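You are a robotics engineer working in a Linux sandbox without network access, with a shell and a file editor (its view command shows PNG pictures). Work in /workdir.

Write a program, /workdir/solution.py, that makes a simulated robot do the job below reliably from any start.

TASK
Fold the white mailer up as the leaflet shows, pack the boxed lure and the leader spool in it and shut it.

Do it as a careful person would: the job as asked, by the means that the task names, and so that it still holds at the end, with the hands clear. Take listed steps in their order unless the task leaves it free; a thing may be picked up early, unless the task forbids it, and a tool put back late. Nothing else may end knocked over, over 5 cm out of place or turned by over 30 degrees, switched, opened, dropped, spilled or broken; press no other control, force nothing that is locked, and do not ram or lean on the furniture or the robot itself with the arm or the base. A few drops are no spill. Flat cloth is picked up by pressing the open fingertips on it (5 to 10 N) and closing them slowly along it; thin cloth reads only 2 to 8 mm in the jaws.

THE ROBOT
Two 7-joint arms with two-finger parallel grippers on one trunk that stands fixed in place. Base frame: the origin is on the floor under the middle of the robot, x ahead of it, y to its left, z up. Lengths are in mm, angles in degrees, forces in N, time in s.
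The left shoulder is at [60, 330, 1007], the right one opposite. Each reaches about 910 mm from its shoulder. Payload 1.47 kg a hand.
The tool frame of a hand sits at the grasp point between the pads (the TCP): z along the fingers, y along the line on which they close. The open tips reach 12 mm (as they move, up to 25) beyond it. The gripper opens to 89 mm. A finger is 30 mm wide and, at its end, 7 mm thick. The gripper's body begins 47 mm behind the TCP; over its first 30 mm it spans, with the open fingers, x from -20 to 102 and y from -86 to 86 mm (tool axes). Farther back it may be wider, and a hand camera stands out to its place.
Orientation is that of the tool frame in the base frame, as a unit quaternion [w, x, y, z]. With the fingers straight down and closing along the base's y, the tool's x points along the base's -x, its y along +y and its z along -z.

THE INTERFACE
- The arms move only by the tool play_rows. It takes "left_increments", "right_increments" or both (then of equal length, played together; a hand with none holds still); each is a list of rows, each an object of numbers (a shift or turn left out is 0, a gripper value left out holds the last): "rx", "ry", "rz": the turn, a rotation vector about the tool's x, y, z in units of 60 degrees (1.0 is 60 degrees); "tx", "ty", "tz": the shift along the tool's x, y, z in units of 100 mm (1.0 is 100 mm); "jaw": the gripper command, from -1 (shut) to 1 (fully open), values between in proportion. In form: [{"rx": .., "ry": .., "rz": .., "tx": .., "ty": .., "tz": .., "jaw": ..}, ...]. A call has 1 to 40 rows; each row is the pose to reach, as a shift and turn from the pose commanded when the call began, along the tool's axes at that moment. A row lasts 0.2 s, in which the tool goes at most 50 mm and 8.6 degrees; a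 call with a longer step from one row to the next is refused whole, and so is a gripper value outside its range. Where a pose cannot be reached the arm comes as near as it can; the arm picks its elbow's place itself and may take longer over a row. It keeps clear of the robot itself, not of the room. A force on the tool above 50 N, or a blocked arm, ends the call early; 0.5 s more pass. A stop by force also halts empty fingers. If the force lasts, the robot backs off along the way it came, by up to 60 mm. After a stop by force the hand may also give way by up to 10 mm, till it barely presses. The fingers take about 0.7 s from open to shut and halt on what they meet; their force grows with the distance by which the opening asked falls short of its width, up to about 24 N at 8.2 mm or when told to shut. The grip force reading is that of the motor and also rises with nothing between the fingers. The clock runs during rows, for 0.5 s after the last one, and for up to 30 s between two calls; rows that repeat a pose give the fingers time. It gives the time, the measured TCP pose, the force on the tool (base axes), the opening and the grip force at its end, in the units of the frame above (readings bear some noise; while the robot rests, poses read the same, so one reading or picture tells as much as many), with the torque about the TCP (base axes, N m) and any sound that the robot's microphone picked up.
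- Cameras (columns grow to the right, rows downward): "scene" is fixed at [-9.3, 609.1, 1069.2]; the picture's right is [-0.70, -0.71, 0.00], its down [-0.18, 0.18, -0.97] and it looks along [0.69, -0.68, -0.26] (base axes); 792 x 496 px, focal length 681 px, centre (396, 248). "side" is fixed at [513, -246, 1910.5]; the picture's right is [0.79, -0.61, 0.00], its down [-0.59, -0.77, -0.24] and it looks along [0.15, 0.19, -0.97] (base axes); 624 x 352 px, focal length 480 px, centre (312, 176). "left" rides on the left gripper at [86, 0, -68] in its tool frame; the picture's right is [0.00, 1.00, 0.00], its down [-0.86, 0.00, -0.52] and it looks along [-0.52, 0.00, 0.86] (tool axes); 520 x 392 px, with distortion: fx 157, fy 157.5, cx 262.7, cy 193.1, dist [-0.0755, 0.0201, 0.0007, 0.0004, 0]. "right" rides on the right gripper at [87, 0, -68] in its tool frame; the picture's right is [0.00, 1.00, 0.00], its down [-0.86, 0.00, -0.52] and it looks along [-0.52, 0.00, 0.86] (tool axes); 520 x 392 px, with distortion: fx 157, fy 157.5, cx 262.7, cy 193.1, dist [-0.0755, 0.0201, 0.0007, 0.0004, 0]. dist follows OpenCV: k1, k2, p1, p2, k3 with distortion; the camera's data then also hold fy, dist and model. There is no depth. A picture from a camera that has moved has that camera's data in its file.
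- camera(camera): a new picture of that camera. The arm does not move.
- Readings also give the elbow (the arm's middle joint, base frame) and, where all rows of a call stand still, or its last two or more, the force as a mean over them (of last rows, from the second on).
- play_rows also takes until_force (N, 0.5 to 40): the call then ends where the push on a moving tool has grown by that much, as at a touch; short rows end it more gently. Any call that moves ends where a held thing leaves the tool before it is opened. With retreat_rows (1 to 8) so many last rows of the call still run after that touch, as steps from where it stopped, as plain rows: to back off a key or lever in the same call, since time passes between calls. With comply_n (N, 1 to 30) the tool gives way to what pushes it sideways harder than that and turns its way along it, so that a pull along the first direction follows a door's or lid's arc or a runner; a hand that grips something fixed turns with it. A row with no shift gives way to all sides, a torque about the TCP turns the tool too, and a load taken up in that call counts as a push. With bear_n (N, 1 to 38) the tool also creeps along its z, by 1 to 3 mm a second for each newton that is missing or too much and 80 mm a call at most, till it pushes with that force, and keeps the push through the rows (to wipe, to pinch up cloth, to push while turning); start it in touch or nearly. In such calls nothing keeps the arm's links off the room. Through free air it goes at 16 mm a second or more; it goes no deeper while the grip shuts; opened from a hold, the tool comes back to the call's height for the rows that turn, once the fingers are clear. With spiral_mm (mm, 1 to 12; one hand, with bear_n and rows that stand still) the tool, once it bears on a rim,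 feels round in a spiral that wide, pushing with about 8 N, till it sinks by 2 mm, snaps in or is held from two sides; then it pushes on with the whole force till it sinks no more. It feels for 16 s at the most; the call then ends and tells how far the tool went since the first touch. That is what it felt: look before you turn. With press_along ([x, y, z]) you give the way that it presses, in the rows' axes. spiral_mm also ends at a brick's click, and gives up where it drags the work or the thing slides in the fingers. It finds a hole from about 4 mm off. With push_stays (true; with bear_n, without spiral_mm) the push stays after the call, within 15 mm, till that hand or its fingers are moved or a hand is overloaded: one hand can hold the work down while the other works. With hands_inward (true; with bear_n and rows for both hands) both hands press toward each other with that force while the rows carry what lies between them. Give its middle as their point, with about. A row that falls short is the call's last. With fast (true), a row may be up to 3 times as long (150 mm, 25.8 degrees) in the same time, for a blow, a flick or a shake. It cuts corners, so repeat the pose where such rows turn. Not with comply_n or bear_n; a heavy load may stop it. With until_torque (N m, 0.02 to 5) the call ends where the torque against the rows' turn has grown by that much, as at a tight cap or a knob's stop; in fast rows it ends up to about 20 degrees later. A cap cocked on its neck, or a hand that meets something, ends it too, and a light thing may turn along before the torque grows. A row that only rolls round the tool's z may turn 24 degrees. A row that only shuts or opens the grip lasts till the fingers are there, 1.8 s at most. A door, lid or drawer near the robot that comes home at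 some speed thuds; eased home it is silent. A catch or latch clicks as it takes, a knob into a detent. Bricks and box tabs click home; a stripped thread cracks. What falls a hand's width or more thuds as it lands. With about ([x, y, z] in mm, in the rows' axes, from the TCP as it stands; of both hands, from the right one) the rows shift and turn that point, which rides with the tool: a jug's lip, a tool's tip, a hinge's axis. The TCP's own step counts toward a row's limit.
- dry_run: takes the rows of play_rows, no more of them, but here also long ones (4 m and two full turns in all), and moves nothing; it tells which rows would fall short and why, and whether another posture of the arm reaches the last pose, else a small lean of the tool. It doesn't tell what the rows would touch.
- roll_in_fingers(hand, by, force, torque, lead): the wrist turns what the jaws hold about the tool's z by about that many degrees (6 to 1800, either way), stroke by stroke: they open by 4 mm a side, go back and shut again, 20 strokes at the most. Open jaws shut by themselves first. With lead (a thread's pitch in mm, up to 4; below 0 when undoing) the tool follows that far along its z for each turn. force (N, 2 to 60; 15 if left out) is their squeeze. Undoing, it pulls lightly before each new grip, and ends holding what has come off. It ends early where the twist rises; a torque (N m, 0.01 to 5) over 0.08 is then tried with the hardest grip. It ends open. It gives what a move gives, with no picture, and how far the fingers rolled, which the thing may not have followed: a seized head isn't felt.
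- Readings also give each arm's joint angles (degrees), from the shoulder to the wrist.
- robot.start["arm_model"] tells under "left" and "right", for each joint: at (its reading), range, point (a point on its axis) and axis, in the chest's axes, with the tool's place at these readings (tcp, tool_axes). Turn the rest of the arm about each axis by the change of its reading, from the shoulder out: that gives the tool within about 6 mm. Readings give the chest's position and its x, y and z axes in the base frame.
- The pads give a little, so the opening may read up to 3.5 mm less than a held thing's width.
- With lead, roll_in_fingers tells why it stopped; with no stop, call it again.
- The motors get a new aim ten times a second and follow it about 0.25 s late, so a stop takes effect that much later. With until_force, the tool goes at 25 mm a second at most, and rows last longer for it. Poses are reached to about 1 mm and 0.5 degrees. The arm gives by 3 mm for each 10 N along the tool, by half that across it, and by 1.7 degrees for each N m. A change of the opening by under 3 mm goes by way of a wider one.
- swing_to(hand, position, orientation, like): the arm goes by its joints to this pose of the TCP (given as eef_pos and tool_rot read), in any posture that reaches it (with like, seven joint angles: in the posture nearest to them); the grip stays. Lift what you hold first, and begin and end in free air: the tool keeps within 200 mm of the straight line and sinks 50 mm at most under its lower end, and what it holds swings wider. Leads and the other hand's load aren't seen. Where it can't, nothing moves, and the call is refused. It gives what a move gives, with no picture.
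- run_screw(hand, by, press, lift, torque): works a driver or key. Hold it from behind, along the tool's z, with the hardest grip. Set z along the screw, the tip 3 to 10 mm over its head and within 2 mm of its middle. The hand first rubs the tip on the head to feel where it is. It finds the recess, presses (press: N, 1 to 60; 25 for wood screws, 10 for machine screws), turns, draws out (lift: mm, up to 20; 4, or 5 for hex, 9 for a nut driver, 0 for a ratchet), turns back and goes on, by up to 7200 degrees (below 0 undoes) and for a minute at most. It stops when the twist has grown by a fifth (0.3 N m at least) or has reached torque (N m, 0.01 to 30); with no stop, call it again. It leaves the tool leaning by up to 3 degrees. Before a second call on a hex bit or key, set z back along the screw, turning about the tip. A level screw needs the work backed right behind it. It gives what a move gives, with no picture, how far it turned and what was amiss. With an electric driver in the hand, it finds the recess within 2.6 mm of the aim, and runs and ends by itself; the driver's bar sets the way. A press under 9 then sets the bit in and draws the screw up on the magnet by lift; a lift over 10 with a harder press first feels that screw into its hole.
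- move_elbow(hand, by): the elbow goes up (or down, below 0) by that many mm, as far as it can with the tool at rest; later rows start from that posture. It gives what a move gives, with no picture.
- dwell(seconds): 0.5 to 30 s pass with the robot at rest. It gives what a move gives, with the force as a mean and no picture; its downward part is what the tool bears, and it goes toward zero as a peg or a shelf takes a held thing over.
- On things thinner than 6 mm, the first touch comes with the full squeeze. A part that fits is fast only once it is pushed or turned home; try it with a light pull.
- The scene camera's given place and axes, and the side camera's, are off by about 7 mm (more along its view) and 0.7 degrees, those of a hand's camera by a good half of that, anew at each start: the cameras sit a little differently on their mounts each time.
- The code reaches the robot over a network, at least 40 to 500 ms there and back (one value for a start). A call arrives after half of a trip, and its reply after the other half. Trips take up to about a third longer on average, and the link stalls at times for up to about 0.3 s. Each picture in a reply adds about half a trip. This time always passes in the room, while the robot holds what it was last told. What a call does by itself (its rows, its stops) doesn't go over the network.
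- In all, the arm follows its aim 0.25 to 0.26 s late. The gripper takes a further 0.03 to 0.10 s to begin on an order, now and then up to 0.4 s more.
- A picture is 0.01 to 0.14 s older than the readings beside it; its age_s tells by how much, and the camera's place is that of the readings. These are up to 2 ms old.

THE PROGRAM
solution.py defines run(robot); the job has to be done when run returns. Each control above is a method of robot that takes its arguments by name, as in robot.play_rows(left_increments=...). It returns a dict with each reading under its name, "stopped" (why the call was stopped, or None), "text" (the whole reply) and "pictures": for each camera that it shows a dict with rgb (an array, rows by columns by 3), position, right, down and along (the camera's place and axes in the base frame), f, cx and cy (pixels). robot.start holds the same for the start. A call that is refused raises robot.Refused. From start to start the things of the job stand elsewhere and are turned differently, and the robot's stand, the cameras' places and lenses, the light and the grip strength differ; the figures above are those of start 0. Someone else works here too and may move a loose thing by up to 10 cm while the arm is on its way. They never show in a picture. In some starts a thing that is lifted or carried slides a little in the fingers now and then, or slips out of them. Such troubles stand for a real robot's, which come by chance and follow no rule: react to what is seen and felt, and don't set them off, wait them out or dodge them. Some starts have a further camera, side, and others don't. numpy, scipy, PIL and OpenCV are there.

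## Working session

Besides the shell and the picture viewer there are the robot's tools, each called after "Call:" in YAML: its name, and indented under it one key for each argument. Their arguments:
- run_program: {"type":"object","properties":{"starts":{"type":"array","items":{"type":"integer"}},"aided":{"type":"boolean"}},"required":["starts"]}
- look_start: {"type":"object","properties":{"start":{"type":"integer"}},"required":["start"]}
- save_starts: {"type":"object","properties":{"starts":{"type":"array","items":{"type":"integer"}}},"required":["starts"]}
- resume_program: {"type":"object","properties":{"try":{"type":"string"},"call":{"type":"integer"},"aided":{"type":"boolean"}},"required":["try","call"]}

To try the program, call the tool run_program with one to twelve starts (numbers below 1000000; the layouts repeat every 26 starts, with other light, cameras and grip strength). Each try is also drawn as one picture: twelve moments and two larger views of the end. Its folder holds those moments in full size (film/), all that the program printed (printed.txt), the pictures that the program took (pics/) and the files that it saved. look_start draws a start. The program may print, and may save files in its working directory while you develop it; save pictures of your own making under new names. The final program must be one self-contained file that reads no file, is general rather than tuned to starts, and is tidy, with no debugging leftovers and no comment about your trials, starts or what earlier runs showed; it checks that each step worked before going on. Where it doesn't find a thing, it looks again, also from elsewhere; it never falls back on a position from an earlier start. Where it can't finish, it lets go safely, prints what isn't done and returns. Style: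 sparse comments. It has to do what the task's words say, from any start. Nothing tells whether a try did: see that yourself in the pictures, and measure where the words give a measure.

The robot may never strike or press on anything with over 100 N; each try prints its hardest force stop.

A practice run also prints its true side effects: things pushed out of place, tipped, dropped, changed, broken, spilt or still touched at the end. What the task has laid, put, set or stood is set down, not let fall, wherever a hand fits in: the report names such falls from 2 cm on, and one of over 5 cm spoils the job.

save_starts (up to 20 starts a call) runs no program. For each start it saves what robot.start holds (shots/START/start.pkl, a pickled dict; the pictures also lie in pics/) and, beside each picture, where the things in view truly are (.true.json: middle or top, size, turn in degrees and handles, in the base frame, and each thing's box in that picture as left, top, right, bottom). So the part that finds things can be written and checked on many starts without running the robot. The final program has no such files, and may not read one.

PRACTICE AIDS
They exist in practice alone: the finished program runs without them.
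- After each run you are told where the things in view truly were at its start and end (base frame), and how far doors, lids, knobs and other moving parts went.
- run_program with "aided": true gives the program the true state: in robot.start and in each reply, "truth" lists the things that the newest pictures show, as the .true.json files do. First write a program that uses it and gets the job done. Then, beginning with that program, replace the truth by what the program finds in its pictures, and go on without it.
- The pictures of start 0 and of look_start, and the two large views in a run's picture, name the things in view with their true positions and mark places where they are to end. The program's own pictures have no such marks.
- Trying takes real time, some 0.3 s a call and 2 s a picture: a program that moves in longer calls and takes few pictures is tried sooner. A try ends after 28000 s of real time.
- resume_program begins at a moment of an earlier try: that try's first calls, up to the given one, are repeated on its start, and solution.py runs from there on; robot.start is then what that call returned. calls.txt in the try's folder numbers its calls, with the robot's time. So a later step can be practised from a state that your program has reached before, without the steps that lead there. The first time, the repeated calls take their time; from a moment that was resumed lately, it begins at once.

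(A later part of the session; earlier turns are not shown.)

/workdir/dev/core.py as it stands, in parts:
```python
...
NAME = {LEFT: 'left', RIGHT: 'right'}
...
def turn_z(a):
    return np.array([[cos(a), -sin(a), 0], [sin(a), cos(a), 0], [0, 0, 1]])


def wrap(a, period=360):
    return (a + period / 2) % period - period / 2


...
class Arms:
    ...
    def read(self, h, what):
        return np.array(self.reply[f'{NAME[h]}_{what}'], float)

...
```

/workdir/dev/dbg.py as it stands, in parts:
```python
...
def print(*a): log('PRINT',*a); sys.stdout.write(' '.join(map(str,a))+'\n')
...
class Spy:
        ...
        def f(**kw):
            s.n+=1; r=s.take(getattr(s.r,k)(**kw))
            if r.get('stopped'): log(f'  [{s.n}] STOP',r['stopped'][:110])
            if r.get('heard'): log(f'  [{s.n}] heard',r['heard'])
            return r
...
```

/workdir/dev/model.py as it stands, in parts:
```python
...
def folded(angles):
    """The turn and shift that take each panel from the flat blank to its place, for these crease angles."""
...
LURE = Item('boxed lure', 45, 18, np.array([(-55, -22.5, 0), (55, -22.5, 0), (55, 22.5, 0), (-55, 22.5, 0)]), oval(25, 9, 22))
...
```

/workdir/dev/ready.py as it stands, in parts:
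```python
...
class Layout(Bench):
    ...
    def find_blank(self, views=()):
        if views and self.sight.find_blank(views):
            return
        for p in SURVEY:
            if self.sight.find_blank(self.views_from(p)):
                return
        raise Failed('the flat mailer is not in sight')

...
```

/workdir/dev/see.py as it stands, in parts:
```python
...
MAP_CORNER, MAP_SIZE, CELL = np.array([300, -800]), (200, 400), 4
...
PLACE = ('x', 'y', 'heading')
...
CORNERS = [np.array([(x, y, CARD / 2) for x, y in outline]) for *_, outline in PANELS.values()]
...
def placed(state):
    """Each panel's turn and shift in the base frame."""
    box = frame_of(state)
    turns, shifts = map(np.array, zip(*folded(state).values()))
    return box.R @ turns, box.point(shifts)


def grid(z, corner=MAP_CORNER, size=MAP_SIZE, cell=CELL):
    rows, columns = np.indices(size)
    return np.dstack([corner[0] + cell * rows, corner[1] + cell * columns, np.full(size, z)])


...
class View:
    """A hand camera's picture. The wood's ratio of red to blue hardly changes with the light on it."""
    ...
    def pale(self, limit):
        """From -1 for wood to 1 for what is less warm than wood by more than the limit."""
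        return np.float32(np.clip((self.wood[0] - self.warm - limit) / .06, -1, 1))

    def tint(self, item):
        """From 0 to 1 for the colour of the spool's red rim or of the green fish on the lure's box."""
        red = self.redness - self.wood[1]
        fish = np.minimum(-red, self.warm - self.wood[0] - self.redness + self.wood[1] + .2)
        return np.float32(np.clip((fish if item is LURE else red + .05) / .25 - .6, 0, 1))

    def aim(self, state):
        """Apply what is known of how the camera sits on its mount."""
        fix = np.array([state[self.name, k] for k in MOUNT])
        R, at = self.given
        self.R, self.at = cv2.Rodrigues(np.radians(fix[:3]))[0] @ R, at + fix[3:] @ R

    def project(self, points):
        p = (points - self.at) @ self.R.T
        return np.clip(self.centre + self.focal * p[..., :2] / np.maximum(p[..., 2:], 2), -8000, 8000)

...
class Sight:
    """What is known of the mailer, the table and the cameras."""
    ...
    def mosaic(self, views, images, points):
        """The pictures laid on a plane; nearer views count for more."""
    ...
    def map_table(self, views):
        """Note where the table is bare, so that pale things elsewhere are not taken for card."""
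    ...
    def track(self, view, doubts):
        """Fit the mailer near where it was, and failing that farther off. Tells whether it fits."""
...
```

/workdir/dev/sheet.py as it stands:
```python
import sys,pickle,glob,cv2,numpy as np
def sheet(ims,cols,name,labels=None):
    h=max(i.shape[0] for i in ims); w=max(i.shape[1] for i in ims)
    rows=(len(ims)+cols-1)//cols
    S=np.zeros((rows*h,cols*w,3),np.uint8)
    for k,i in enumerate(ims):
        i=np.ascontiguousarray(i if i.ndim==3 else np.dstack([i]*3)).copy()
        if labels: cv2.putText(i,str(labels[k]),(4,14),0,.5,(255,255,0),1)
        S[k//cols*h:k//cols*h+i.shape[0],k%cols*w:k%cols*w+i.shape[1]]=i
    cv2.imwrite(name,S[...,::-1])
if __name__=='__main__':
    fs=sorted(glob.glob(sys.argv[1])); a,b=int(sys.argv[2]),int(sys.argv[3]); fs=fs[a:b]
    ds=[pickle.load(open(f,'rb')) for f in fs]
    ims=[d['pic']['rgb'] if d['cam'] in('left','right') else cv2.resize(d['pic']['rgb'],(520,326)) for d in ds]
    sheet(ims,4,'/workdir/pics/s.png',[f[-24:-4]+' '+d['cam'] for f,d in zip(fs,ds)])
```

```bash
cd /workdir/dev; cat > vt.py <<'E'
"""offline helpers: load dumped views with precise truth"""
import glob,pickle,numpy as np,cv2
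from sheet import sheet
np.set_printoptions(precision=1,suppress=True,linewidth=200)
TN={'front wall':'front','back wall':'back','lid':'lid','tuck flap':'tuck'}
SH={'front':'F','back':'B','lid':'L','tuck':'T'}
for _s in ('left','right'):
    for _k,_v,_a in (('front ear','front ear','fe'),('back ear','back ear','be'),('outer wall','outer','o'),('wall top','top','t'),('inner wall','inner','i'),('lid wing','wing','w')):
        TN[_s+' '+_k]=_s+' '+_v; SH[_s+' '+_v]=_s[0]+_a
for _f in ('core','model','see'): exec(open(f'/workdir/dev/{_f}.py').read())
HAND={'left':1,'right':-1}
def load(f):
    d=pickle.load(open(f,'rb')); d['f']=f; d['n']=int(f[-7:-4]); d['id']=f.split('/')[-2][9:]+':'+f[-7:-4]
    if d['pic']['rgb'].ndim<3: d['pic']['rgb']=cv2.imdecode(d['pic']['rgb'],1)
    return d
def files(run): return sorted(glob.glob(f'/workdir/runs/{run}/view_*.pkl'))
def views(run): return [load(f) for f in files(run)]
def get(run,n): return load(glob.glob(f'/workdir/runs/{run}/view_{n:03d}.pkl')[0])
def sight(d):
    S=Sight(); S.state.update(d['state'])
    if d['bare'] is not None: S.bare=np.float32(np.unpackbits(d['bare']).reshape(MAP_SIZE))
    return S
def mkview(d,S): return View(HAND[d['cam']],{**d['reply'],'pictures':{d['cam']:d['pic']}},S.state)
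def draw(S,v,k=0,z=2,crop=None):
    v.aim(S.state)
    im=cv2.resize(np.uint8(np.clip(v.rgb*(.65+.35*v.clear[...,None]),0,255)),None,fx=z,fy=z,interpolation=cv2.INTER_CUBIC)
    c,_=cv2.findContours(np.uint8(cv2.resize(v.clear,None,fx=z,fy=z)>.5),cv2.RETR_LIST,cv2.CHAIN_APPROX_NONE); cv2.drawContours(im,c,-1,(255,0,255),1)
    P=lambda uv:np.int32(((uv+.5)*z-.5)*16)
    al=[]
    for R,t,c in zip(*placed(S.state),CORNERS): uv=v.project(c@R.T+t); al.append(uv); cv2.polylines(im,[P(uv)],True,(0,120,255),1,cv2.LINE_AA,4)
    if hasattr(S,'dbg') and k is not None:
        E,r,_=S.dbg; o=sum(len(e[0]) for e in E[:k])
        for uv,e in zip(E[k][2],r[o:]): cv2.circle(im,tuple(P(uv)),20,(0,255,0) if abs(e)<1 else (255,0,0),-1,cv2.LINE_AA,4)
    if crop:
        al=np.clip(np.vstack(al),0,[520,392]); m=(al.min(0)+al.max(0))/2*z
        x0=int(np.clip(m[0]-crop[0]/2,0,im.shape[1]-crop[0])); y0=int(np.clip(m[1]-crop[1]/2,0,im.shape[0]-crop[1])); im=im[y0:y0+crop[1],x0:x0+crop[0]]
    return im
PARTS=pickle.load(open('/workdir/dev/parts.pkl','rb'))
def truth(d):
    m=d['T']['white mailer']; A=[np.zeros(2)];B=[m['centre'][:2]]; F=folded(d['ang'])
    for n in d['seen']:
        k=TN.get(n[13:])
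        if k:
            for w in('centre','pivot'):
                A.append((F[k][0]@PARTS[k,w]+F[k][1])[:2]); B.append(d['T'][n][w][:2])
    A,B=np.array(A),np.array(B,float); h0=m['yaw']+90
    a,b=A-A.mean(0),B-B.mean(0); I=(a**2).sum()/.33**2*np.radians(1)**2
    h=np.degrees(np.arctan2((a[:,0]*b[:,1]-a[:,1]*b[:,0]).sum(),(a*b).sum())); h=h0+np.clip(wrap(h-h0)*I/(I+1/.29**2),-.5,.5)
    return np.r_[B.mean(0)-turn_z(h)[:2,:2]@A.mean(0),wrap(h)]
def err(S,d):
    t=truth(d); return np.array([S.state['x']-t[0],S.state['y']-t[1],wrap(S.state['heading']-t[2])])
def true_state(S,d):
    S.state.update(zip(PLACE,truth(d))); S.state.update({TN[n[13:]]:d['T'][n]['now'] for n in d['seen'] if n[13:] in TN})
RUNS=[f'057_start{s}' for s in (208,210,211,213,216,218,219,223,228,229)]
E
cat > /tmp/e1.py <<'E'
import sys; sys.path.insert(0,'/workdir/dev')
from vt import *
ims=[]
for run in ('057_start211','057_start229','057_start228'):
    D=[load(f) for f in files(run)[:4]]
    S=sight(D[0]); vs=[mkview(d,S) for d in D]; S.find_blank(vs[:2]); S.map_table(vs)
    g=grid(740.)
    rgb=np.dstack([S.mosaic(vs,[v.rgb[...,c] for v in vs],g) for c in range(3)])
    images = [np.where(v.bright > v.wood[2] - .9, v.pale(.22), 1).astype(np.float32) for v in vs]
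    m=S.mosaic(vs,images,g)
    ims+=[np.uint8(np.clip(rgb,0,255))[::-1,::-1],np.uint8((m+1)*127)[::-1,::-1],np.uint8(S.bare*255)[::-1,::-1]]
    print(S.edge,[np.round(v.wood,2) for v in vs])
sheet([cv2.resize(i,None,fx=1.3,fy=1.3) for i in ims],3,'/workdir/pics/s.png')
E
python3 /tmp/e1.py
```

```text
480.0 [array([0.6, 0.1, 4.6]), array([0.7, 0.1, 4.6]), array([0.6, 0.1, 4.5]), array([0.7, 0.1, 4.6])]
484.0 [array([0.8, 0.1, 4.9]), array([0.8, 0.1, 4.6]), array([0.8, 0.1, 4.7]), array([0.8, 0.1, 4.6])]
436.0 [array([0.8, 0.1, 4.8]), array([0.8, 0.1, 4.6]), array([0.8, 0.1, 4.7]), array([0.8, 0.1, 4.6])]
```

View /workdir/pics/s.png

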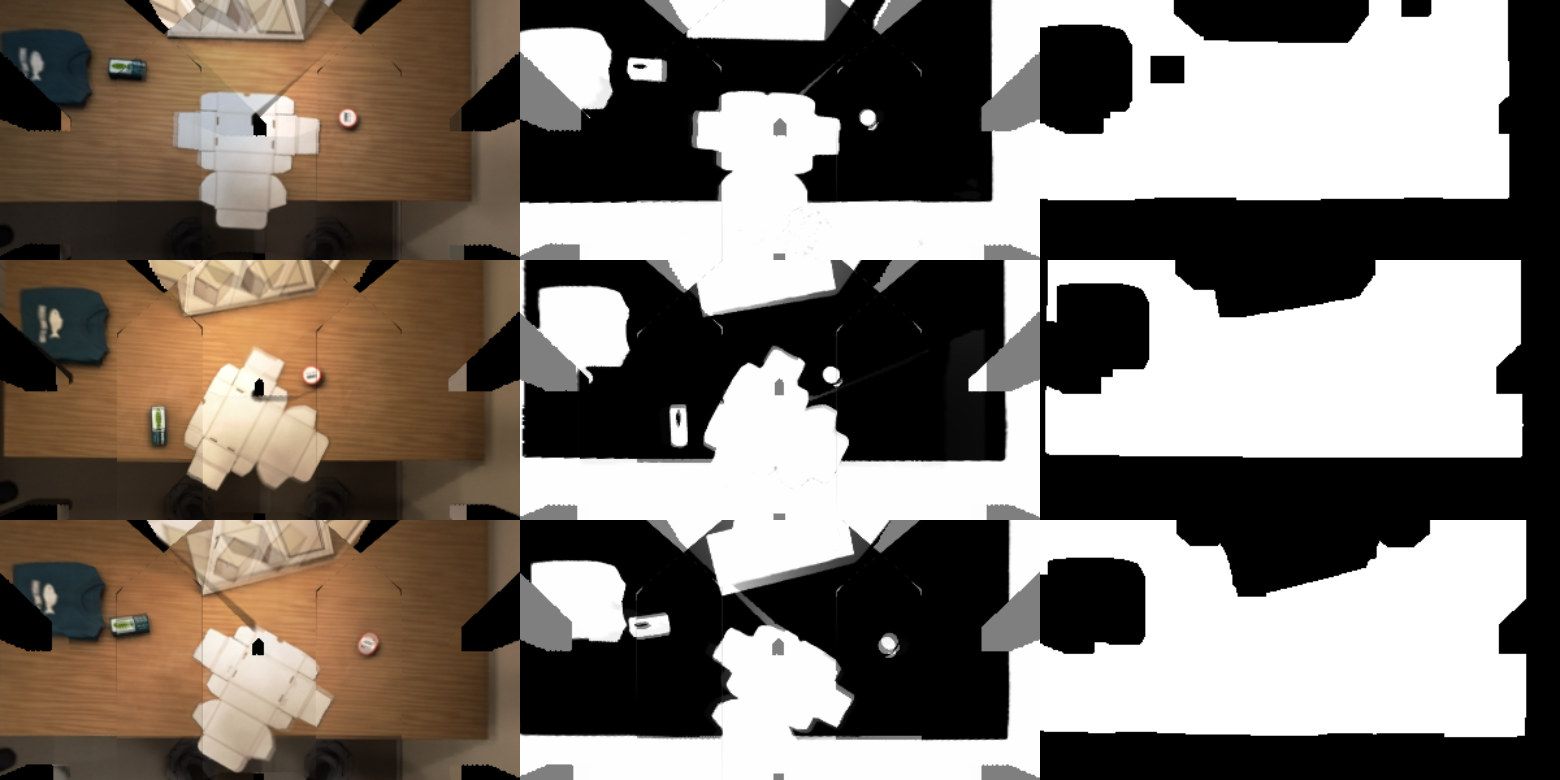

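```bash
cd /workdir; ls shots | tr '\n' ' '; cat > /tmp/e2.py <<'E'
import sys; sys.path.insert(0,'/workdir/dev')
from vt import *
import os,json
ims=[];lab=[]
for s in range(26):
    f=f'/workdir/shots/{s}/start.pkl'
    if not os.path.exists(f): print(s,'none'); continue
    r=pickle.load(open(f,'rb')); S=Sight(); vs=[]
    for h in NAME:
        try: vs.append(View(h,r,S.state))
        except Failed as e: print(s,h,e)
    g=grid(740.)
    rgb=np.dstack([S.mosaic(vs,[v.rgb[...,c] for v in vs],g) for c in range(3)])
    images = [np.where(v.bright > v.wood[2] - .9, v.pale(.22), 1).astype(np.float32) for v in vs]
    wood = cv2.morphologyEx(np.uint8(S.mosaic(vs, images, g) < -.5), cv2.MORPH_OPEN, np.ones((5, 5)))
    e=MAP_CORNER[0] + CELL * np.percentile(wood.argmax(0)[wood.any(0)], 10)
    im=np.uint8(np.clip(rgb,0,255)).copy(); im[int((430-300)/4),::4]=(0,255,0); im[int((480-300)/4),::4]=(0,0,255)
    ims.append(im[::-1,::-1]); lab.append(f'{s} {e:.0f}')
sheet(ims,4,'/workdir/pics/s.png',lab); print(lab)
E
python3 /tmp/e2.py
```

```text
0 1 10 11 12 13 14 15 16 17 18 19 2 20 21 22 23 24 25 3 4 5 6 7 8 9 ['0 412', '1 424', '2 424', '3 460', '4 420', '5 416', '6 412', '7 420', '8 416', '9 416', '10 412', '11 416', '12 416', '13 408', '14 412', '15 416', '16 416', '17 404', '18 424', '19 428', '20 416', '21 468', '22 412', '23 412', '24 412', '25 416']
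```

View /workdir/pics/s.png

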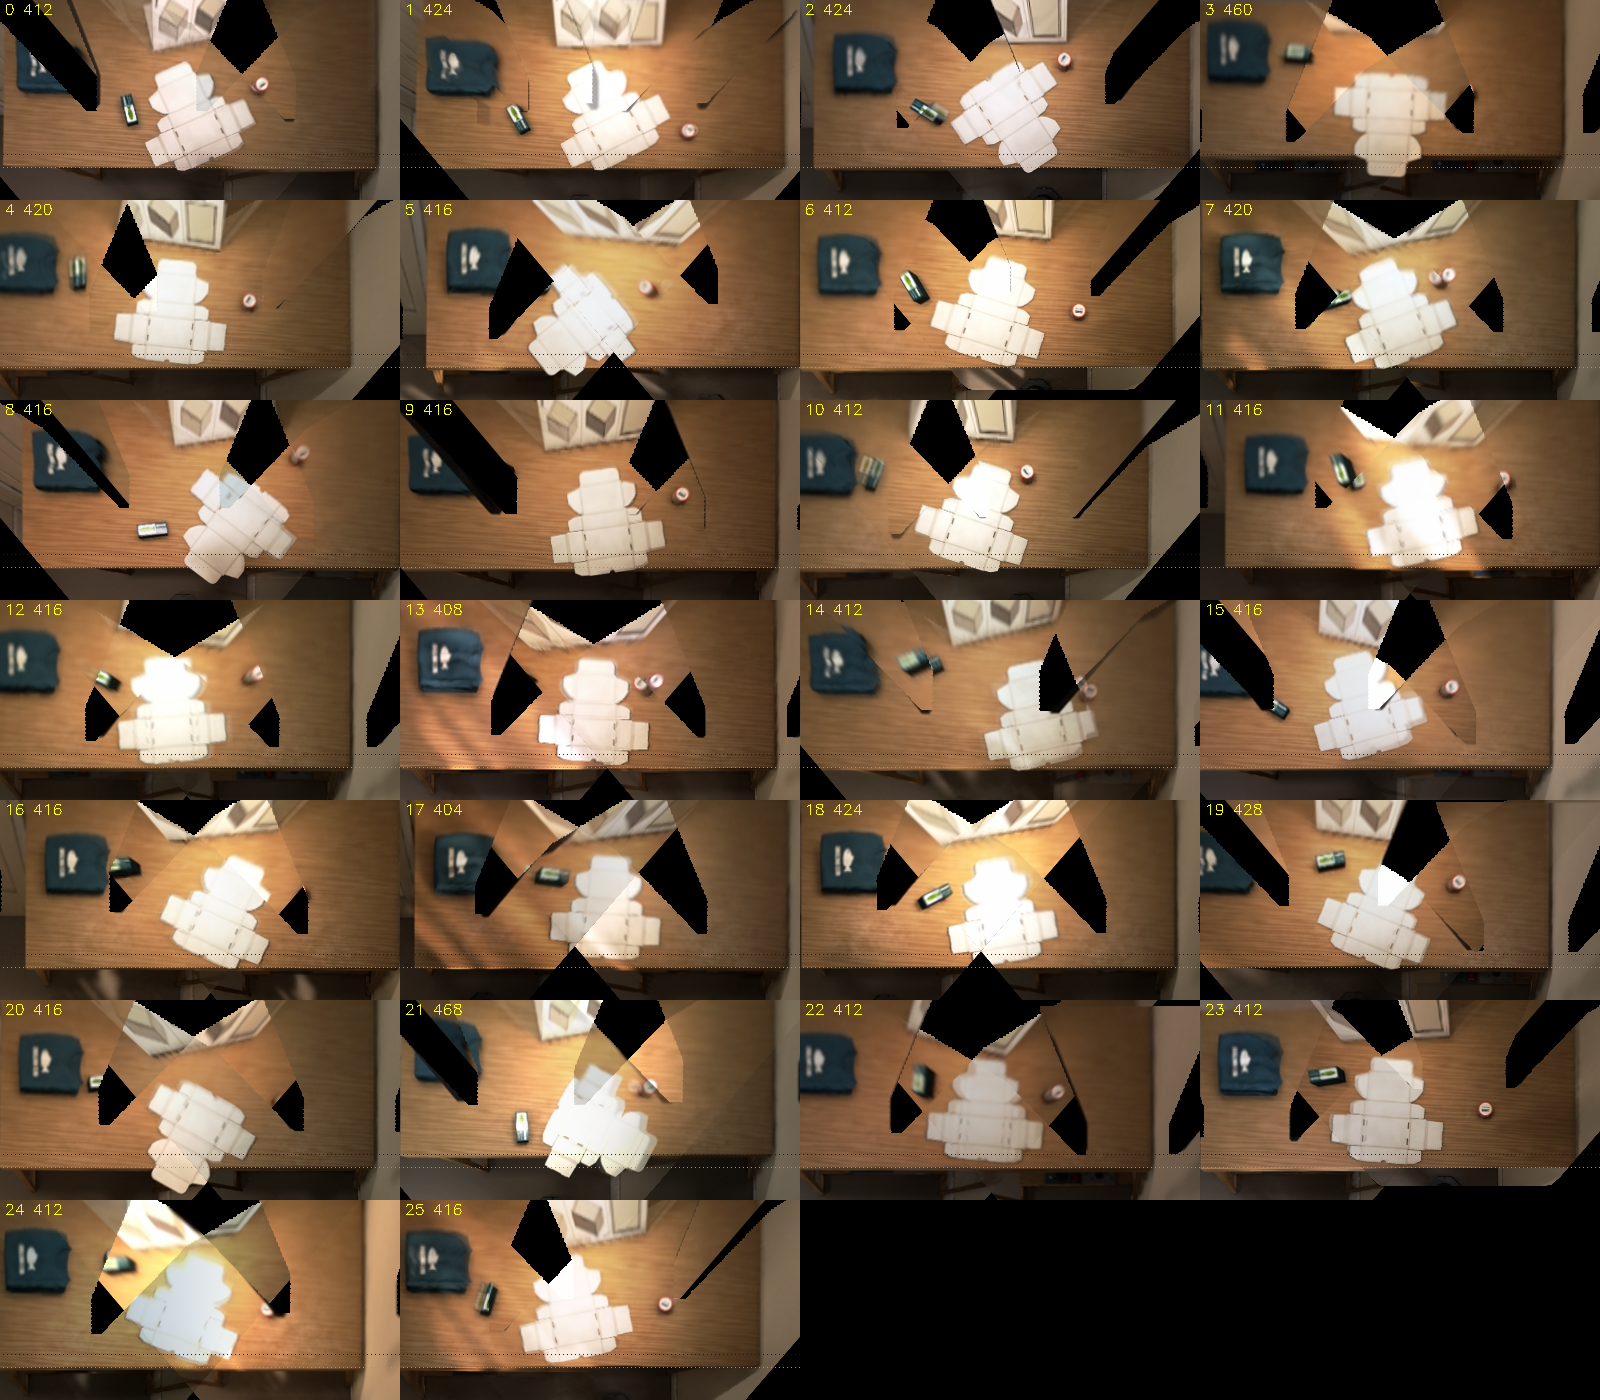

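```bash
cd /workdir; cat > /tmp/e3.py <<'E'
import sys; sys.path.insert(0,'/workdir/dev')
from vt import *
d=get('057_start211',15); S=sight(d); v=mkview(d,S); print(v.wood)
sheet([d['pic']['rgb'],np.uint8(v.rgb*(.5+.5*v.clear[...,None])),np.uint8(v.tint(LURE)*255),np.uint8((v.pale(.3)+1)*127)],2,'/workdir/pics/s.png')
E
python3 /tmp/e3.py; grep -n -A200 "LOOK r.*ro=" runs/057_start228/log.txt | cut -c1-150 | head -60
```

```text
[0.6367068290710449, 0.034129396080970764, 4.307428359985352]
101:[145] LOOK r True 0.93 153 1.1s err [0.2 2.  0. ] [596.5  10.5  -0.6] ro=34/34 rt=48/30 ri=11/2 rbe=82/77
102-   OVERRIDE right top
103-[146] aside:4<reach l[ 0.9 -0.6  4.2]w3 r[ 0.1 -0.6  0.8]w50 ro=32
104-[148] reach:3<roll_side l[ 0.9 -1.6  2.7]w2 r[-0.4 -0.3  0.6]w50 M[596, 9, 741, 0, 0]
105-[149] roll_side:12<make_side l[0.3 1.1 5.5]w2 r[-0.1 -2.6 -0.9]w50 rbe=90 ro=90 rfe=90
106-[150] roll_side:17<make_side l[0.4 0.9 5.2]w2 r[ 0.2 -0.9  0.8]w50 rt=42 ri=4
107-[151] roll_side:17<make_side l[0.2 0.7 5.5]w2 r[ 0.4 -1.6  1.3]w55 rt=60 ri=9
108-[152] roll_side:17<make_side l[-0.7  1.6  5.3]w3 r[-0.1 -0.6  1.6]w58 rt=70
109-[153] roll_side:17<make_side l[-0.3  1.4  5.5]w3 r[ 0.9 -0.3  2.5]w52 rt=86 ri=20
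110-  [154] STOP stopped in row 10 (right hand): the held thing left the tool; the commanded pose is now the measured one
111-[154] roll_side:17<make_side l[-0.1  0.8  4.4]w3 r[ 1.  -3.   5.8]w31 B=85 rt=95 ri=58
112-  [155] STOP stopped in row 6 (right hand): the held thing left the tool; the commanded pose is now the measured one
113-[155] roll_side:17<make_side l[0.8 1.3 3.9]w3 r[-0.3 -2.2  4.7]w31 rt=98 ri=54
114-[156] roll_side:17<make_side l[-0.4  1.1  6.5]w3 r[ 0.1 -2.   3.1]w32
115-[157] roll_side:19<make_side l[-0.3  0.1  5.8]w3 r[-0.6  1.5  6.3]w20 rt=79 ri=90
116-[158] roll_side:19<make_side l[0.3 0.1 5.5]w3 r[-6.  -1.7 18.1]w19 rt=77 ri=93
117-[159] roll_side:19<make_side l[ 0.5 -0.3  4.8]w3 r[-8.8 -3.  24.8]w19
118-[160] roll_side:21<make_side l[ 0.2 -0.9  4.8]w3 r[ 0.7 -0.6  0.5]w30 rbe=84 rt=57 ro=51 ri=54 rfe=86
119-[161] roll_side:23<make_side l[ 0.4 -0.7  4.9]w3 r[-4.3  0.3 10.1]w0 rbe=88 rt=61 ri=58
120-[162] rise:4<roll_side l[ 1.4 -0.4  4.6]w3 r[ 0.3  0.8 -0.4]w0 rbe=84 rt=57 ri=54
121:[166] LOOK r True 0.94 137 0.9s err [0.1 1.9 0.1] [596.1  11.3  -0.3] ro=49/52 rt=61/57 ri=73/54
122-   OVERRIDE right inner
123-[170] roll_side:12<make_side l[-0.5  0.9  5.1]w3 r[ 0.3 -2.2 -0.9]w50 rbe=90 ro=90 rfe=90
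124-[171] roll_side:17<make_side l[-0.1  0.8  5.3]w3 r[ 0.2  0.2 -0.2]w50 rbe=84 ro=51 rfe=86
125-[172] roll_side:17<make_side l[-0.3  0.8  5.3]w3 r[ 0.1 -0.1 -0. ]w54
126-[173] roll_side:17<make_side l[-0.4  0.6  5.1]w3 r[-0.2 -0.1  0.1]w58
127-[174] roll_side:17<make_side l[1.  1.1 4.4]w3 r[-5.9 -6.8 19.2]w53 rbe=94 rt=75 ro=55 ri=41 M[598, 12, 741, 0, 0]
128-  [175] STOP stopped in row 9 (right hand): the held thing left the tool; the commanded pose is now the measured one
129-[175] roll_side:17<make_side l[ 0.4 -0.7  0.6]w3 r[-1.5  0.2  4.5]w36 rbe=87 rt=54 ri=65 M[599, 14, 742, 0, 0]
130-  [176] STOP stopped in row 9 (right hand): the held thing left the tool; the commanded pose is now the measured one
131-[176] roll_side:17<make_side l[0.1 2.7 4.8]w3 r[ 1.7 -0.1 11.7]w38 B=87 rt=62 ro=52 ri=56 M[596, 13, 741, 0, 0]
132-[177] roll_side:17<make_side l[-0.2  4.2  3.7]w3 r[-1.7 -2.9 12.6]w39 rt=67 ri=51
133-[178] roll_side:19<make_side l[-0.3  3.3  3.5]w3 r[-2.4  4.6 19.5]w38 rbe=84 rt=70 ro=50 ri=48
134-[179] roll_side:19<make_side l[1.1 2.9 2.5]w3 r[-9.4 -1.  32. ]w38 rt=65 ri=55
135-  [180] STOP stopped in row 4 (right hand): the held thing left the tool; the commanded pose is now the measured one
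136-[180] roll_side:19<make_side l[1.8 0.  1.1]w3 r[-2.6 -1.5  5.2]w34 rt=63 ro=46 ri=57
137-  [181] STOP stopped in row 4 (right hand): the held thing left the tool; the commanded pose is now the measured one
138-[181] roll_side:19<make_side l[-0.6  1.9  3.8]w3 r[-1.  -1.4  4. ]w32 rt=65 ro=44
139-  [182] STOP stopped in row 3 (right hand): the held thing left the tool; the commanded pose is now the measured one
140-[182] roll_side:19<make_side l[-0.1  0.4  3.3]w3 r[-2.7 -1.3  6.4]w30 rt=63 ri=59 M[598, 12, 741, 0, 0]
141-  [183] STOP stopped in row 3 (right hand): the held thing left the tool; the commanded pose is now the measured one
142-[183] roll_side:19<make_side l[-0.4 -0.9  2.7]w3 r[-2.3 -1.1  5. ]w30 rt=64 ri=57
143-  [184] STOP stopped in row 3 (right hand): the held thing left the tool; the commanded pose is now the measured one
144-[184] roll_side:19<make_side l[-0.5 -0.7  2.4]w3 r[-2.8 -1.4  4.2]w30 rfe=85
145-  [185] STOP stopped in row 3 (right hand): the held thing left the tool; the commanded pose is now the measured one
146-[185] roll_side:19<make_side l[ 1.6  0.5 -0.7]w3 r[-2.6 -1.3  4.1]w30 M[600, 13, 742, 0, 0]
147-  [186] STOP stopped in row 3 (right hand): the held thing left the tool; the commanded pose is now the measured one
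148-[186] roll_side:19<make_side l[-0.7  0.7 -0.2]w3 r[-1.8 -1.5  6.4]w30
149-  [187] STOP stopped in row 3 (right hand): the held thing left the tool; the commanded pose is now the measured one
150-[187] roll_side:19<make_side l[ 0.7  1.7 -0.2]w3 r[-2.8 -1.   5.5]w30 ro=42
151-  [188] STOP stopped in row 3 (right hand): the held thing left the tool; the commanded pose is now the measured one
152-[188] roll_side:19<make_side l[-0.4  0.3 -0.6]w3 r[-0.9  0.2  3.8]w30 rt=62 ri=59
153-  [189] STOP stopped in row 3 (right hand): the held thing left the tool; the commanded pose is now the measured one
154-[189] roll_side:19<make_side l[ 0.1 -0.3 -1. ]w3 r[-0.6 -0.6  3.5]w30
155-  [190] STOP stopped in row 3 (right hand): the held thing left the tool; the commanded pose is now the measured one
156-[190] roll_side:19<make_side l[0.  0.4 0.1]w3 r[-1.6 -0.7  5.4]w30 M[602, 13, 742, 1, 0]
157-  [191] STOP stopped in row 3 (right hand): the held thing left the tool; the commanded pose is now the measured one
158-[191] roll_side:19<make_side l[-0.3  0.  -0.6]w3 r[-1.  -1.1  4.5]w30
159-PRINT backing off: a move was stopped again and again
160-  [192] STOP stopped in row 2 (right hand): the held thing left the tool; the commanded pose is now the measured one
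```

View /workdir/pics/s.png

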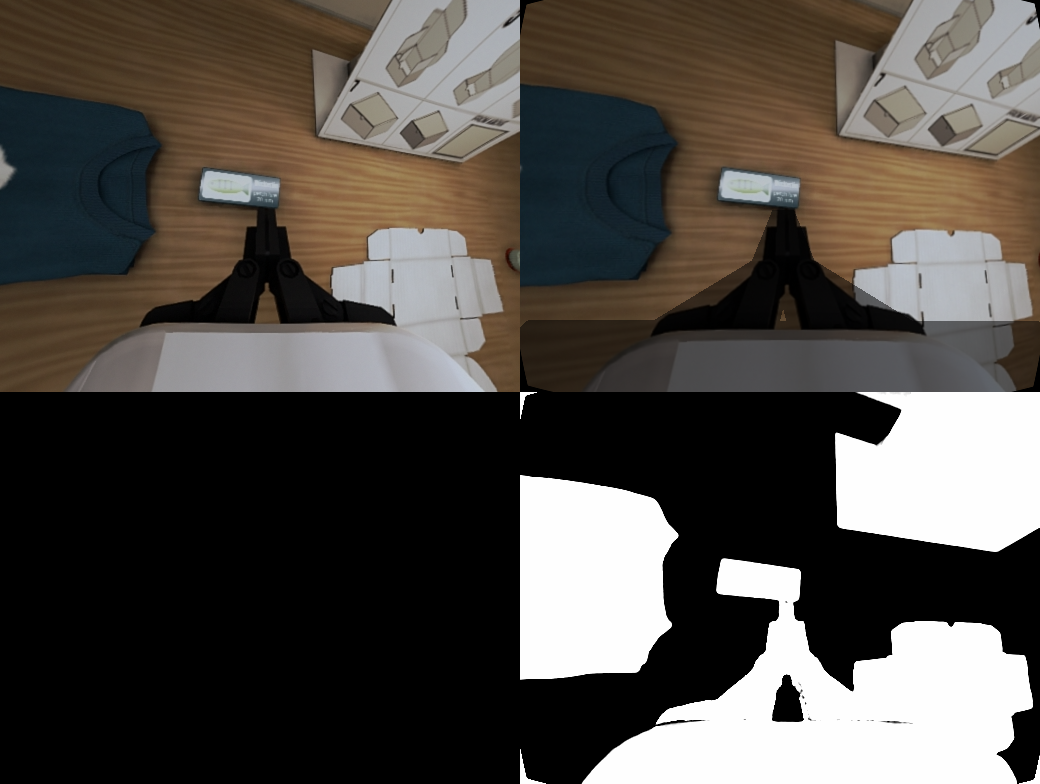

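```bash
cd /workdir/runs; sed -n 66,100p 057_start228/log.txt | cut -c1-150; for s in 208 216 219; do echo == $s; grep -E "roll_side|heard|left the tool" 057_start$s/log.txt | cut -c1-130 | sed -n 4,15p; done
```

```text
[99] bear:2<on_flap r[-6.8 -1.3 22.8]w75
[100] press:6<bear r[-4.3 -1.1 23.1]w75
[101] press:6<bear r[-4.1 -1.  22.8]w75
[102] press:6<bear r[-3.8  0.1 23.9]w75
[103] LOOK l True 0.97 172 0.7s err [-0.2  0.3 -0. ] [516.4  11.4   1.9]
[104] flip_back:6<raise_walls l[ 0.  -0.8 -1.1]w0 r[-3.6 -0.9 24. ]w75
[105] flip_back:7<raise_walls l[ 2.7  3.3 11.9]w0 r[-3.9 -0.1 23.8]w75 rbe=-7 B=140 lbe=-7
[106] flip_back:8<raise_walls l[ 2.8  4.  21.9]w0 r[-3.8 -0.3 23.5]w75 rbe=-30 B=149 lbe=-30
[107] flip_back:9<raise_walls l[-0.3  4.5 21.9]w0 r[-3.8 -0.1 23.4]w75 rbe=-76 L=-4 B=162 lbe=-76 F=61
[108] flip_back:10<raise_walls l[-0.6  0.5 -0.4]w0 r[-3.8 -0.1 23. ]w76 rbe=-40 L=0 B=98 lbe=-40
[110] LOOK l True 0.97 133 0.6s err [-0.8 -0.2 -0.5] [515.4  10.6   1.6] B=98/98 L=-1/0 F=58/61 lbe=-41/-40 rbe=-44/-40
[113] LOOK r True 0.95 161 0.7s err [-0.1  0.5  0.1] [516.   10.8   1.9] F=54/61
[116] on_front:6<keep l[-1.8  0.6  8.9]w3 B=94 F=90
[117] press:6<on_front l[-1.6  0.5  8.8]w3
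[118] press:6<on_front l[-0.7  0.3  9.3]w3
[119] LOOK r True 0.94 147 0.7s err [-0.2  0.7  0.1] [517.1  12.2   2.3]
[120] draw_box:4<raise_walls l[ 0.  -0.5  7.8]w3
[121] draw_box:6<raise_walls l[-2.2 -0.7  8.7]w3 M[595, 8, 741, -1, 0]
[122] press:6<draw_box l[-2.1 -0.6  8.6]w3
[123] press:6<draw_box l[-0.8 -0.4  8.2]w3
[125] LOOK r True 0.95 145 0.6s err [-0.3  0.5  0.4] [595.5   8.4  -0.4]
[127] fold_ear:12<fold_ears l[-2.2  0.8  8.3]w3 r[-0.1 -0.6  0.3]w0 rbe=146 B=90
[128] fold_ear:13<fold_ears l[-1.7  0.4  7.5]w3 r[-0.3 -0.1  0. ]w0 rbe=77 B=87
[130] fold_ear:12<fold_ears l[-0.6  0.8  7. ]w3 r[ 0.5 -0.3  0. ]w0 rfe=146 M[597, 10, 742, 0, 0]
[131] fold_ear:13<fold_ears l[-0.5  0.5  6. ]w3 r[-0.3 -0.2 -0.2]w0 rfe=77
[133] LOOK r True 0.95 172 1.0s err [-0.1  0.7  0.2] [596.3  10.4  -0.3] rbe=82/77 rfe=83/77 B=89/87
[135] break_side:13<make_side l[-0.5  3.   7.2]w3 r[ 0.5 -7.4  2.8]w48 M[597, 12, 741, 0, 0]
[136] break_side:14<make_side l[-0.7  4.7  7. ]w3 r[ 0.9 -4.1  1.5]w47 rt=19 ro=10 ri=15 M[598, 14, 741, 0, 0]
[137] break_side:15<make_side l[-0.6  4.4  6.7]w3 r[ 0.2 -2.5  1.7]w46 rt=54 ro=6 ri=12
[138] break_side:16<make_side l[0.1 0.7 5.5]w3 r[ 0.7 -1.  -0.7]w46 rt=25 ro=0 ri=1 M[597, 11, 741, 0, 0]
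[139] break_side:17<make_side l[-0.2  1.3  5.5]w3 r[-0.  -1.3 -0. ]w46 rt=46 ro=4 ri=8
[140] break_side:18<make_side l[0.3 0.4 5.5]w3 r[-0.4  1.5  0. ]w3 rt=60 ro=7 ri=12 M[597, 9, 741, -1, 0]
[141] break_side:19<make_side l[ 0.3 -0.3  6.7]w3 r[ 0.9 -0.7 -2.7]w3 rbe=86 B=83 rt=22 ro=72 ri=-2 rfe=88 M[597, 8, 743, 0, 1]
[142] break_side:20<make_side l[ 1.2 -1.2  4.6]w3 r[-0.5  0.5 -0.3]w30 rbe=77 rt=31 ro=37 ri=2 rfe=85
[143] break_side:21<make_side l[ 0.7 -1.2  6. ]w3 r[ 0.3 -0.3 -1.3]w46 ro=34
== 208
[147] roll_side:17<make_side l[0.2 0.9 6.5]w3 r[ 0.6 -1.6  1.8]w55 ri=11 rt=59
[148] roll_side:17<make_side l[-0.4  1.1  6.6]w3 r[ 0.2 -0.8  1.6]w58 B=83 rt=70
[149] roll_side:17<make_side l[-0.5  1.   6.4]w3 r[ 0.4 -0.6  2. ]w51 ri=21 rt=87
[150] roll_side:17<make_side l[-0.6  0.6  6.5]w3 r[0.1 1.4 1. ]w31 B=85 ri=59 rt=95
[151] roll_side:19<make_side l[ 0.1 -0.3  5.8]w3 r[-1.2  1.2  4.6]w10 ri=107 rt=74
[152] roll_side:19<make_side l[ 1.1 -0.2  5.3]w3 r[-7.1 -2.8 16. ]w10 ri=102 rt=78
  [153] heard click, click
[153] roll_side:19<make_side l[ 1.2 -0.4  5.1]w3 r[-5.4 -3.5 18. ]w10 ri=100 rt=80
[154] roll_side:21<make_side l[0.2 1.  5.3]w3 r[ 0.5 -0.7 -0.5]w30
[192] roll_side:12<make_side l[0.  1.9 0.8]w50 r[-0.2 -0.1  6.5]w3 lo=90 lfe=90 lbe=90
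[193] roll_side:17<make_side l[-0.6  1.2  0.6]w50 r[ 0.7 -0.7  6.2]w3 li=5 lt=39 M[592, 9, 741, -1, 0]
[194] roll_side:17<make_side l[0.5 1.6 1.4]w54 r[ 0.  -0.7  6.1]w3 li=10 lt=58
== 216
[194] roll_side:17<make_side l[0.1 1.1 4.9]w3 r[ 0.2 -0.3  1.6]w57 rt=69
[195] roll_side:17<make_side l[0.1 0.5 4.7]w3 r[ 0.3 -0.5  2.6]w51 rt=85 ri=23
[196] roll_side:17<make_side l[-0.2  0.5  4.8]w3 r[ 0.8 -1.   3.2]w32 B=85 rt=95 ri=58
[197] roll_side:19<make_side l[0.5 0.2 4.8]w3 r[0.3 1.1 3.7]w10 rt=69 ri=109
[198] roll_side:19<make_side l[ 1.2 -0.3  4.2]w2 r[-8.5 -3.6 18.6]w9 rt=73 ri=107
  [199] heard click, click
[199] roll_side:19<make_side l[ 1.7 -0.3  3.9]w2 r[-6.7 -4.7 21.7]w9 rt=80 ri=100
[200] roll_side:21<make_side l[-0.8  0.8  5.9]w3 r[ 0.3 -0.2 -0.9]w30
[238] roll_side:12<make_side l[ 0.7  0.9 -0.2]w50 r[-0.5 -0.1  7.1]w3 lo=90 lbe=90 lfe=90
[239] roll_side:17<make_side l[-0.8  1.3 -0.2]w50 r[ 0.1 -0.1  7.1]w3 li=7 lt=37
[240] roll_side:17<make_side l[-0.   0.2  1.9]w68 r[ 0.5 -0.5  7.4]w3 li=12 lt=54
[241] roll_side:17<make_side l[0.  0.7 1.6]w58 r[-0.3 -0.4  7.6]w3 lt=67
== 219
[146] roll_side:17<make_side l[-0.6  1.   6.5]w3 r[0.2 0.5 1.9]w59 rt=69 B=83
[147] roll_side:17<make_side l[-0.6  1.2  6.4]w3 r[-0.1 -0.6  2.4]w50 ri=23 rt=85
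[148] roll_side:17<make_side l[-0.6  1.1  5.9]w3 r[-0.  -1.1  3.1]w32 ri=58 rt=95 B=85
[149] roll_side:19<make_side l[-0.4  0.9  5.5]w3 r[-1.4 -1.5  7.5]w12 ri=107 rt=70
  [150] heard click, click
[150] roll_side:19<make_side l[0.1 0.5 4.9]w3 r[-6.5 -5.6 17.6]w9 ri=100 rt=80
[151] roll_side:19<make_side l[-0.   0.8  5.1]w3 r[-3.1 -4.6 17.6]w9
[152] roll_side:21<make_side l[-0.3  1.4  5. ]w3 r[0.3 0.7 0.8]w30
[189] roll_side:12<make_side l[ 0.2  1.5 -0.5]w49 r[-0.8 -0.3  6.5]w3 lo=90 lfe=90 lbe=90
[190] roll_side:17<make_side l[-0.7  1.3  0.9]w49 r[-0.7 -0.4  6.5]w3 li=4 lt=43 M[587, 11, 741, 0, 0]
[191] roll_side:17<make_side l[1.2 1.6 1.3]w54 r[-0.6 -0.6  6.8]w3 li=9 lt=59
[192] roll_side:17<make_side l[0.4 0.4 1.8]w58 r[-0.5 -0.4  6.5]w3 lt=73
```

```bash
cd /workdir; cat > /tmp/e3.py <<'E'
import sys; sys.path.insert(0,'/workdir/dev')
from vt import *
ims=[]
for run,ns in (('057_start228',(145,166)),('057_start210',(290,314))):
  for n in ns:
    d=get(run,n); S=sight(d); v=mkview(d,S)
    if n<200: ims.append(cv2.resize(d['pic']['rgb'][110:310,130:390],None,fx=3,fy=3,interpolation=cv2.INTER_CUBIC))
    else:
        S.track(v,d['doubts']); ims.append(draw(S,v,0,2,(780,600)))
sheet(ims,2,'/workdir/pics/s.png')
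E
python3 /tmp/e3.py
```

```text
(no output)
```

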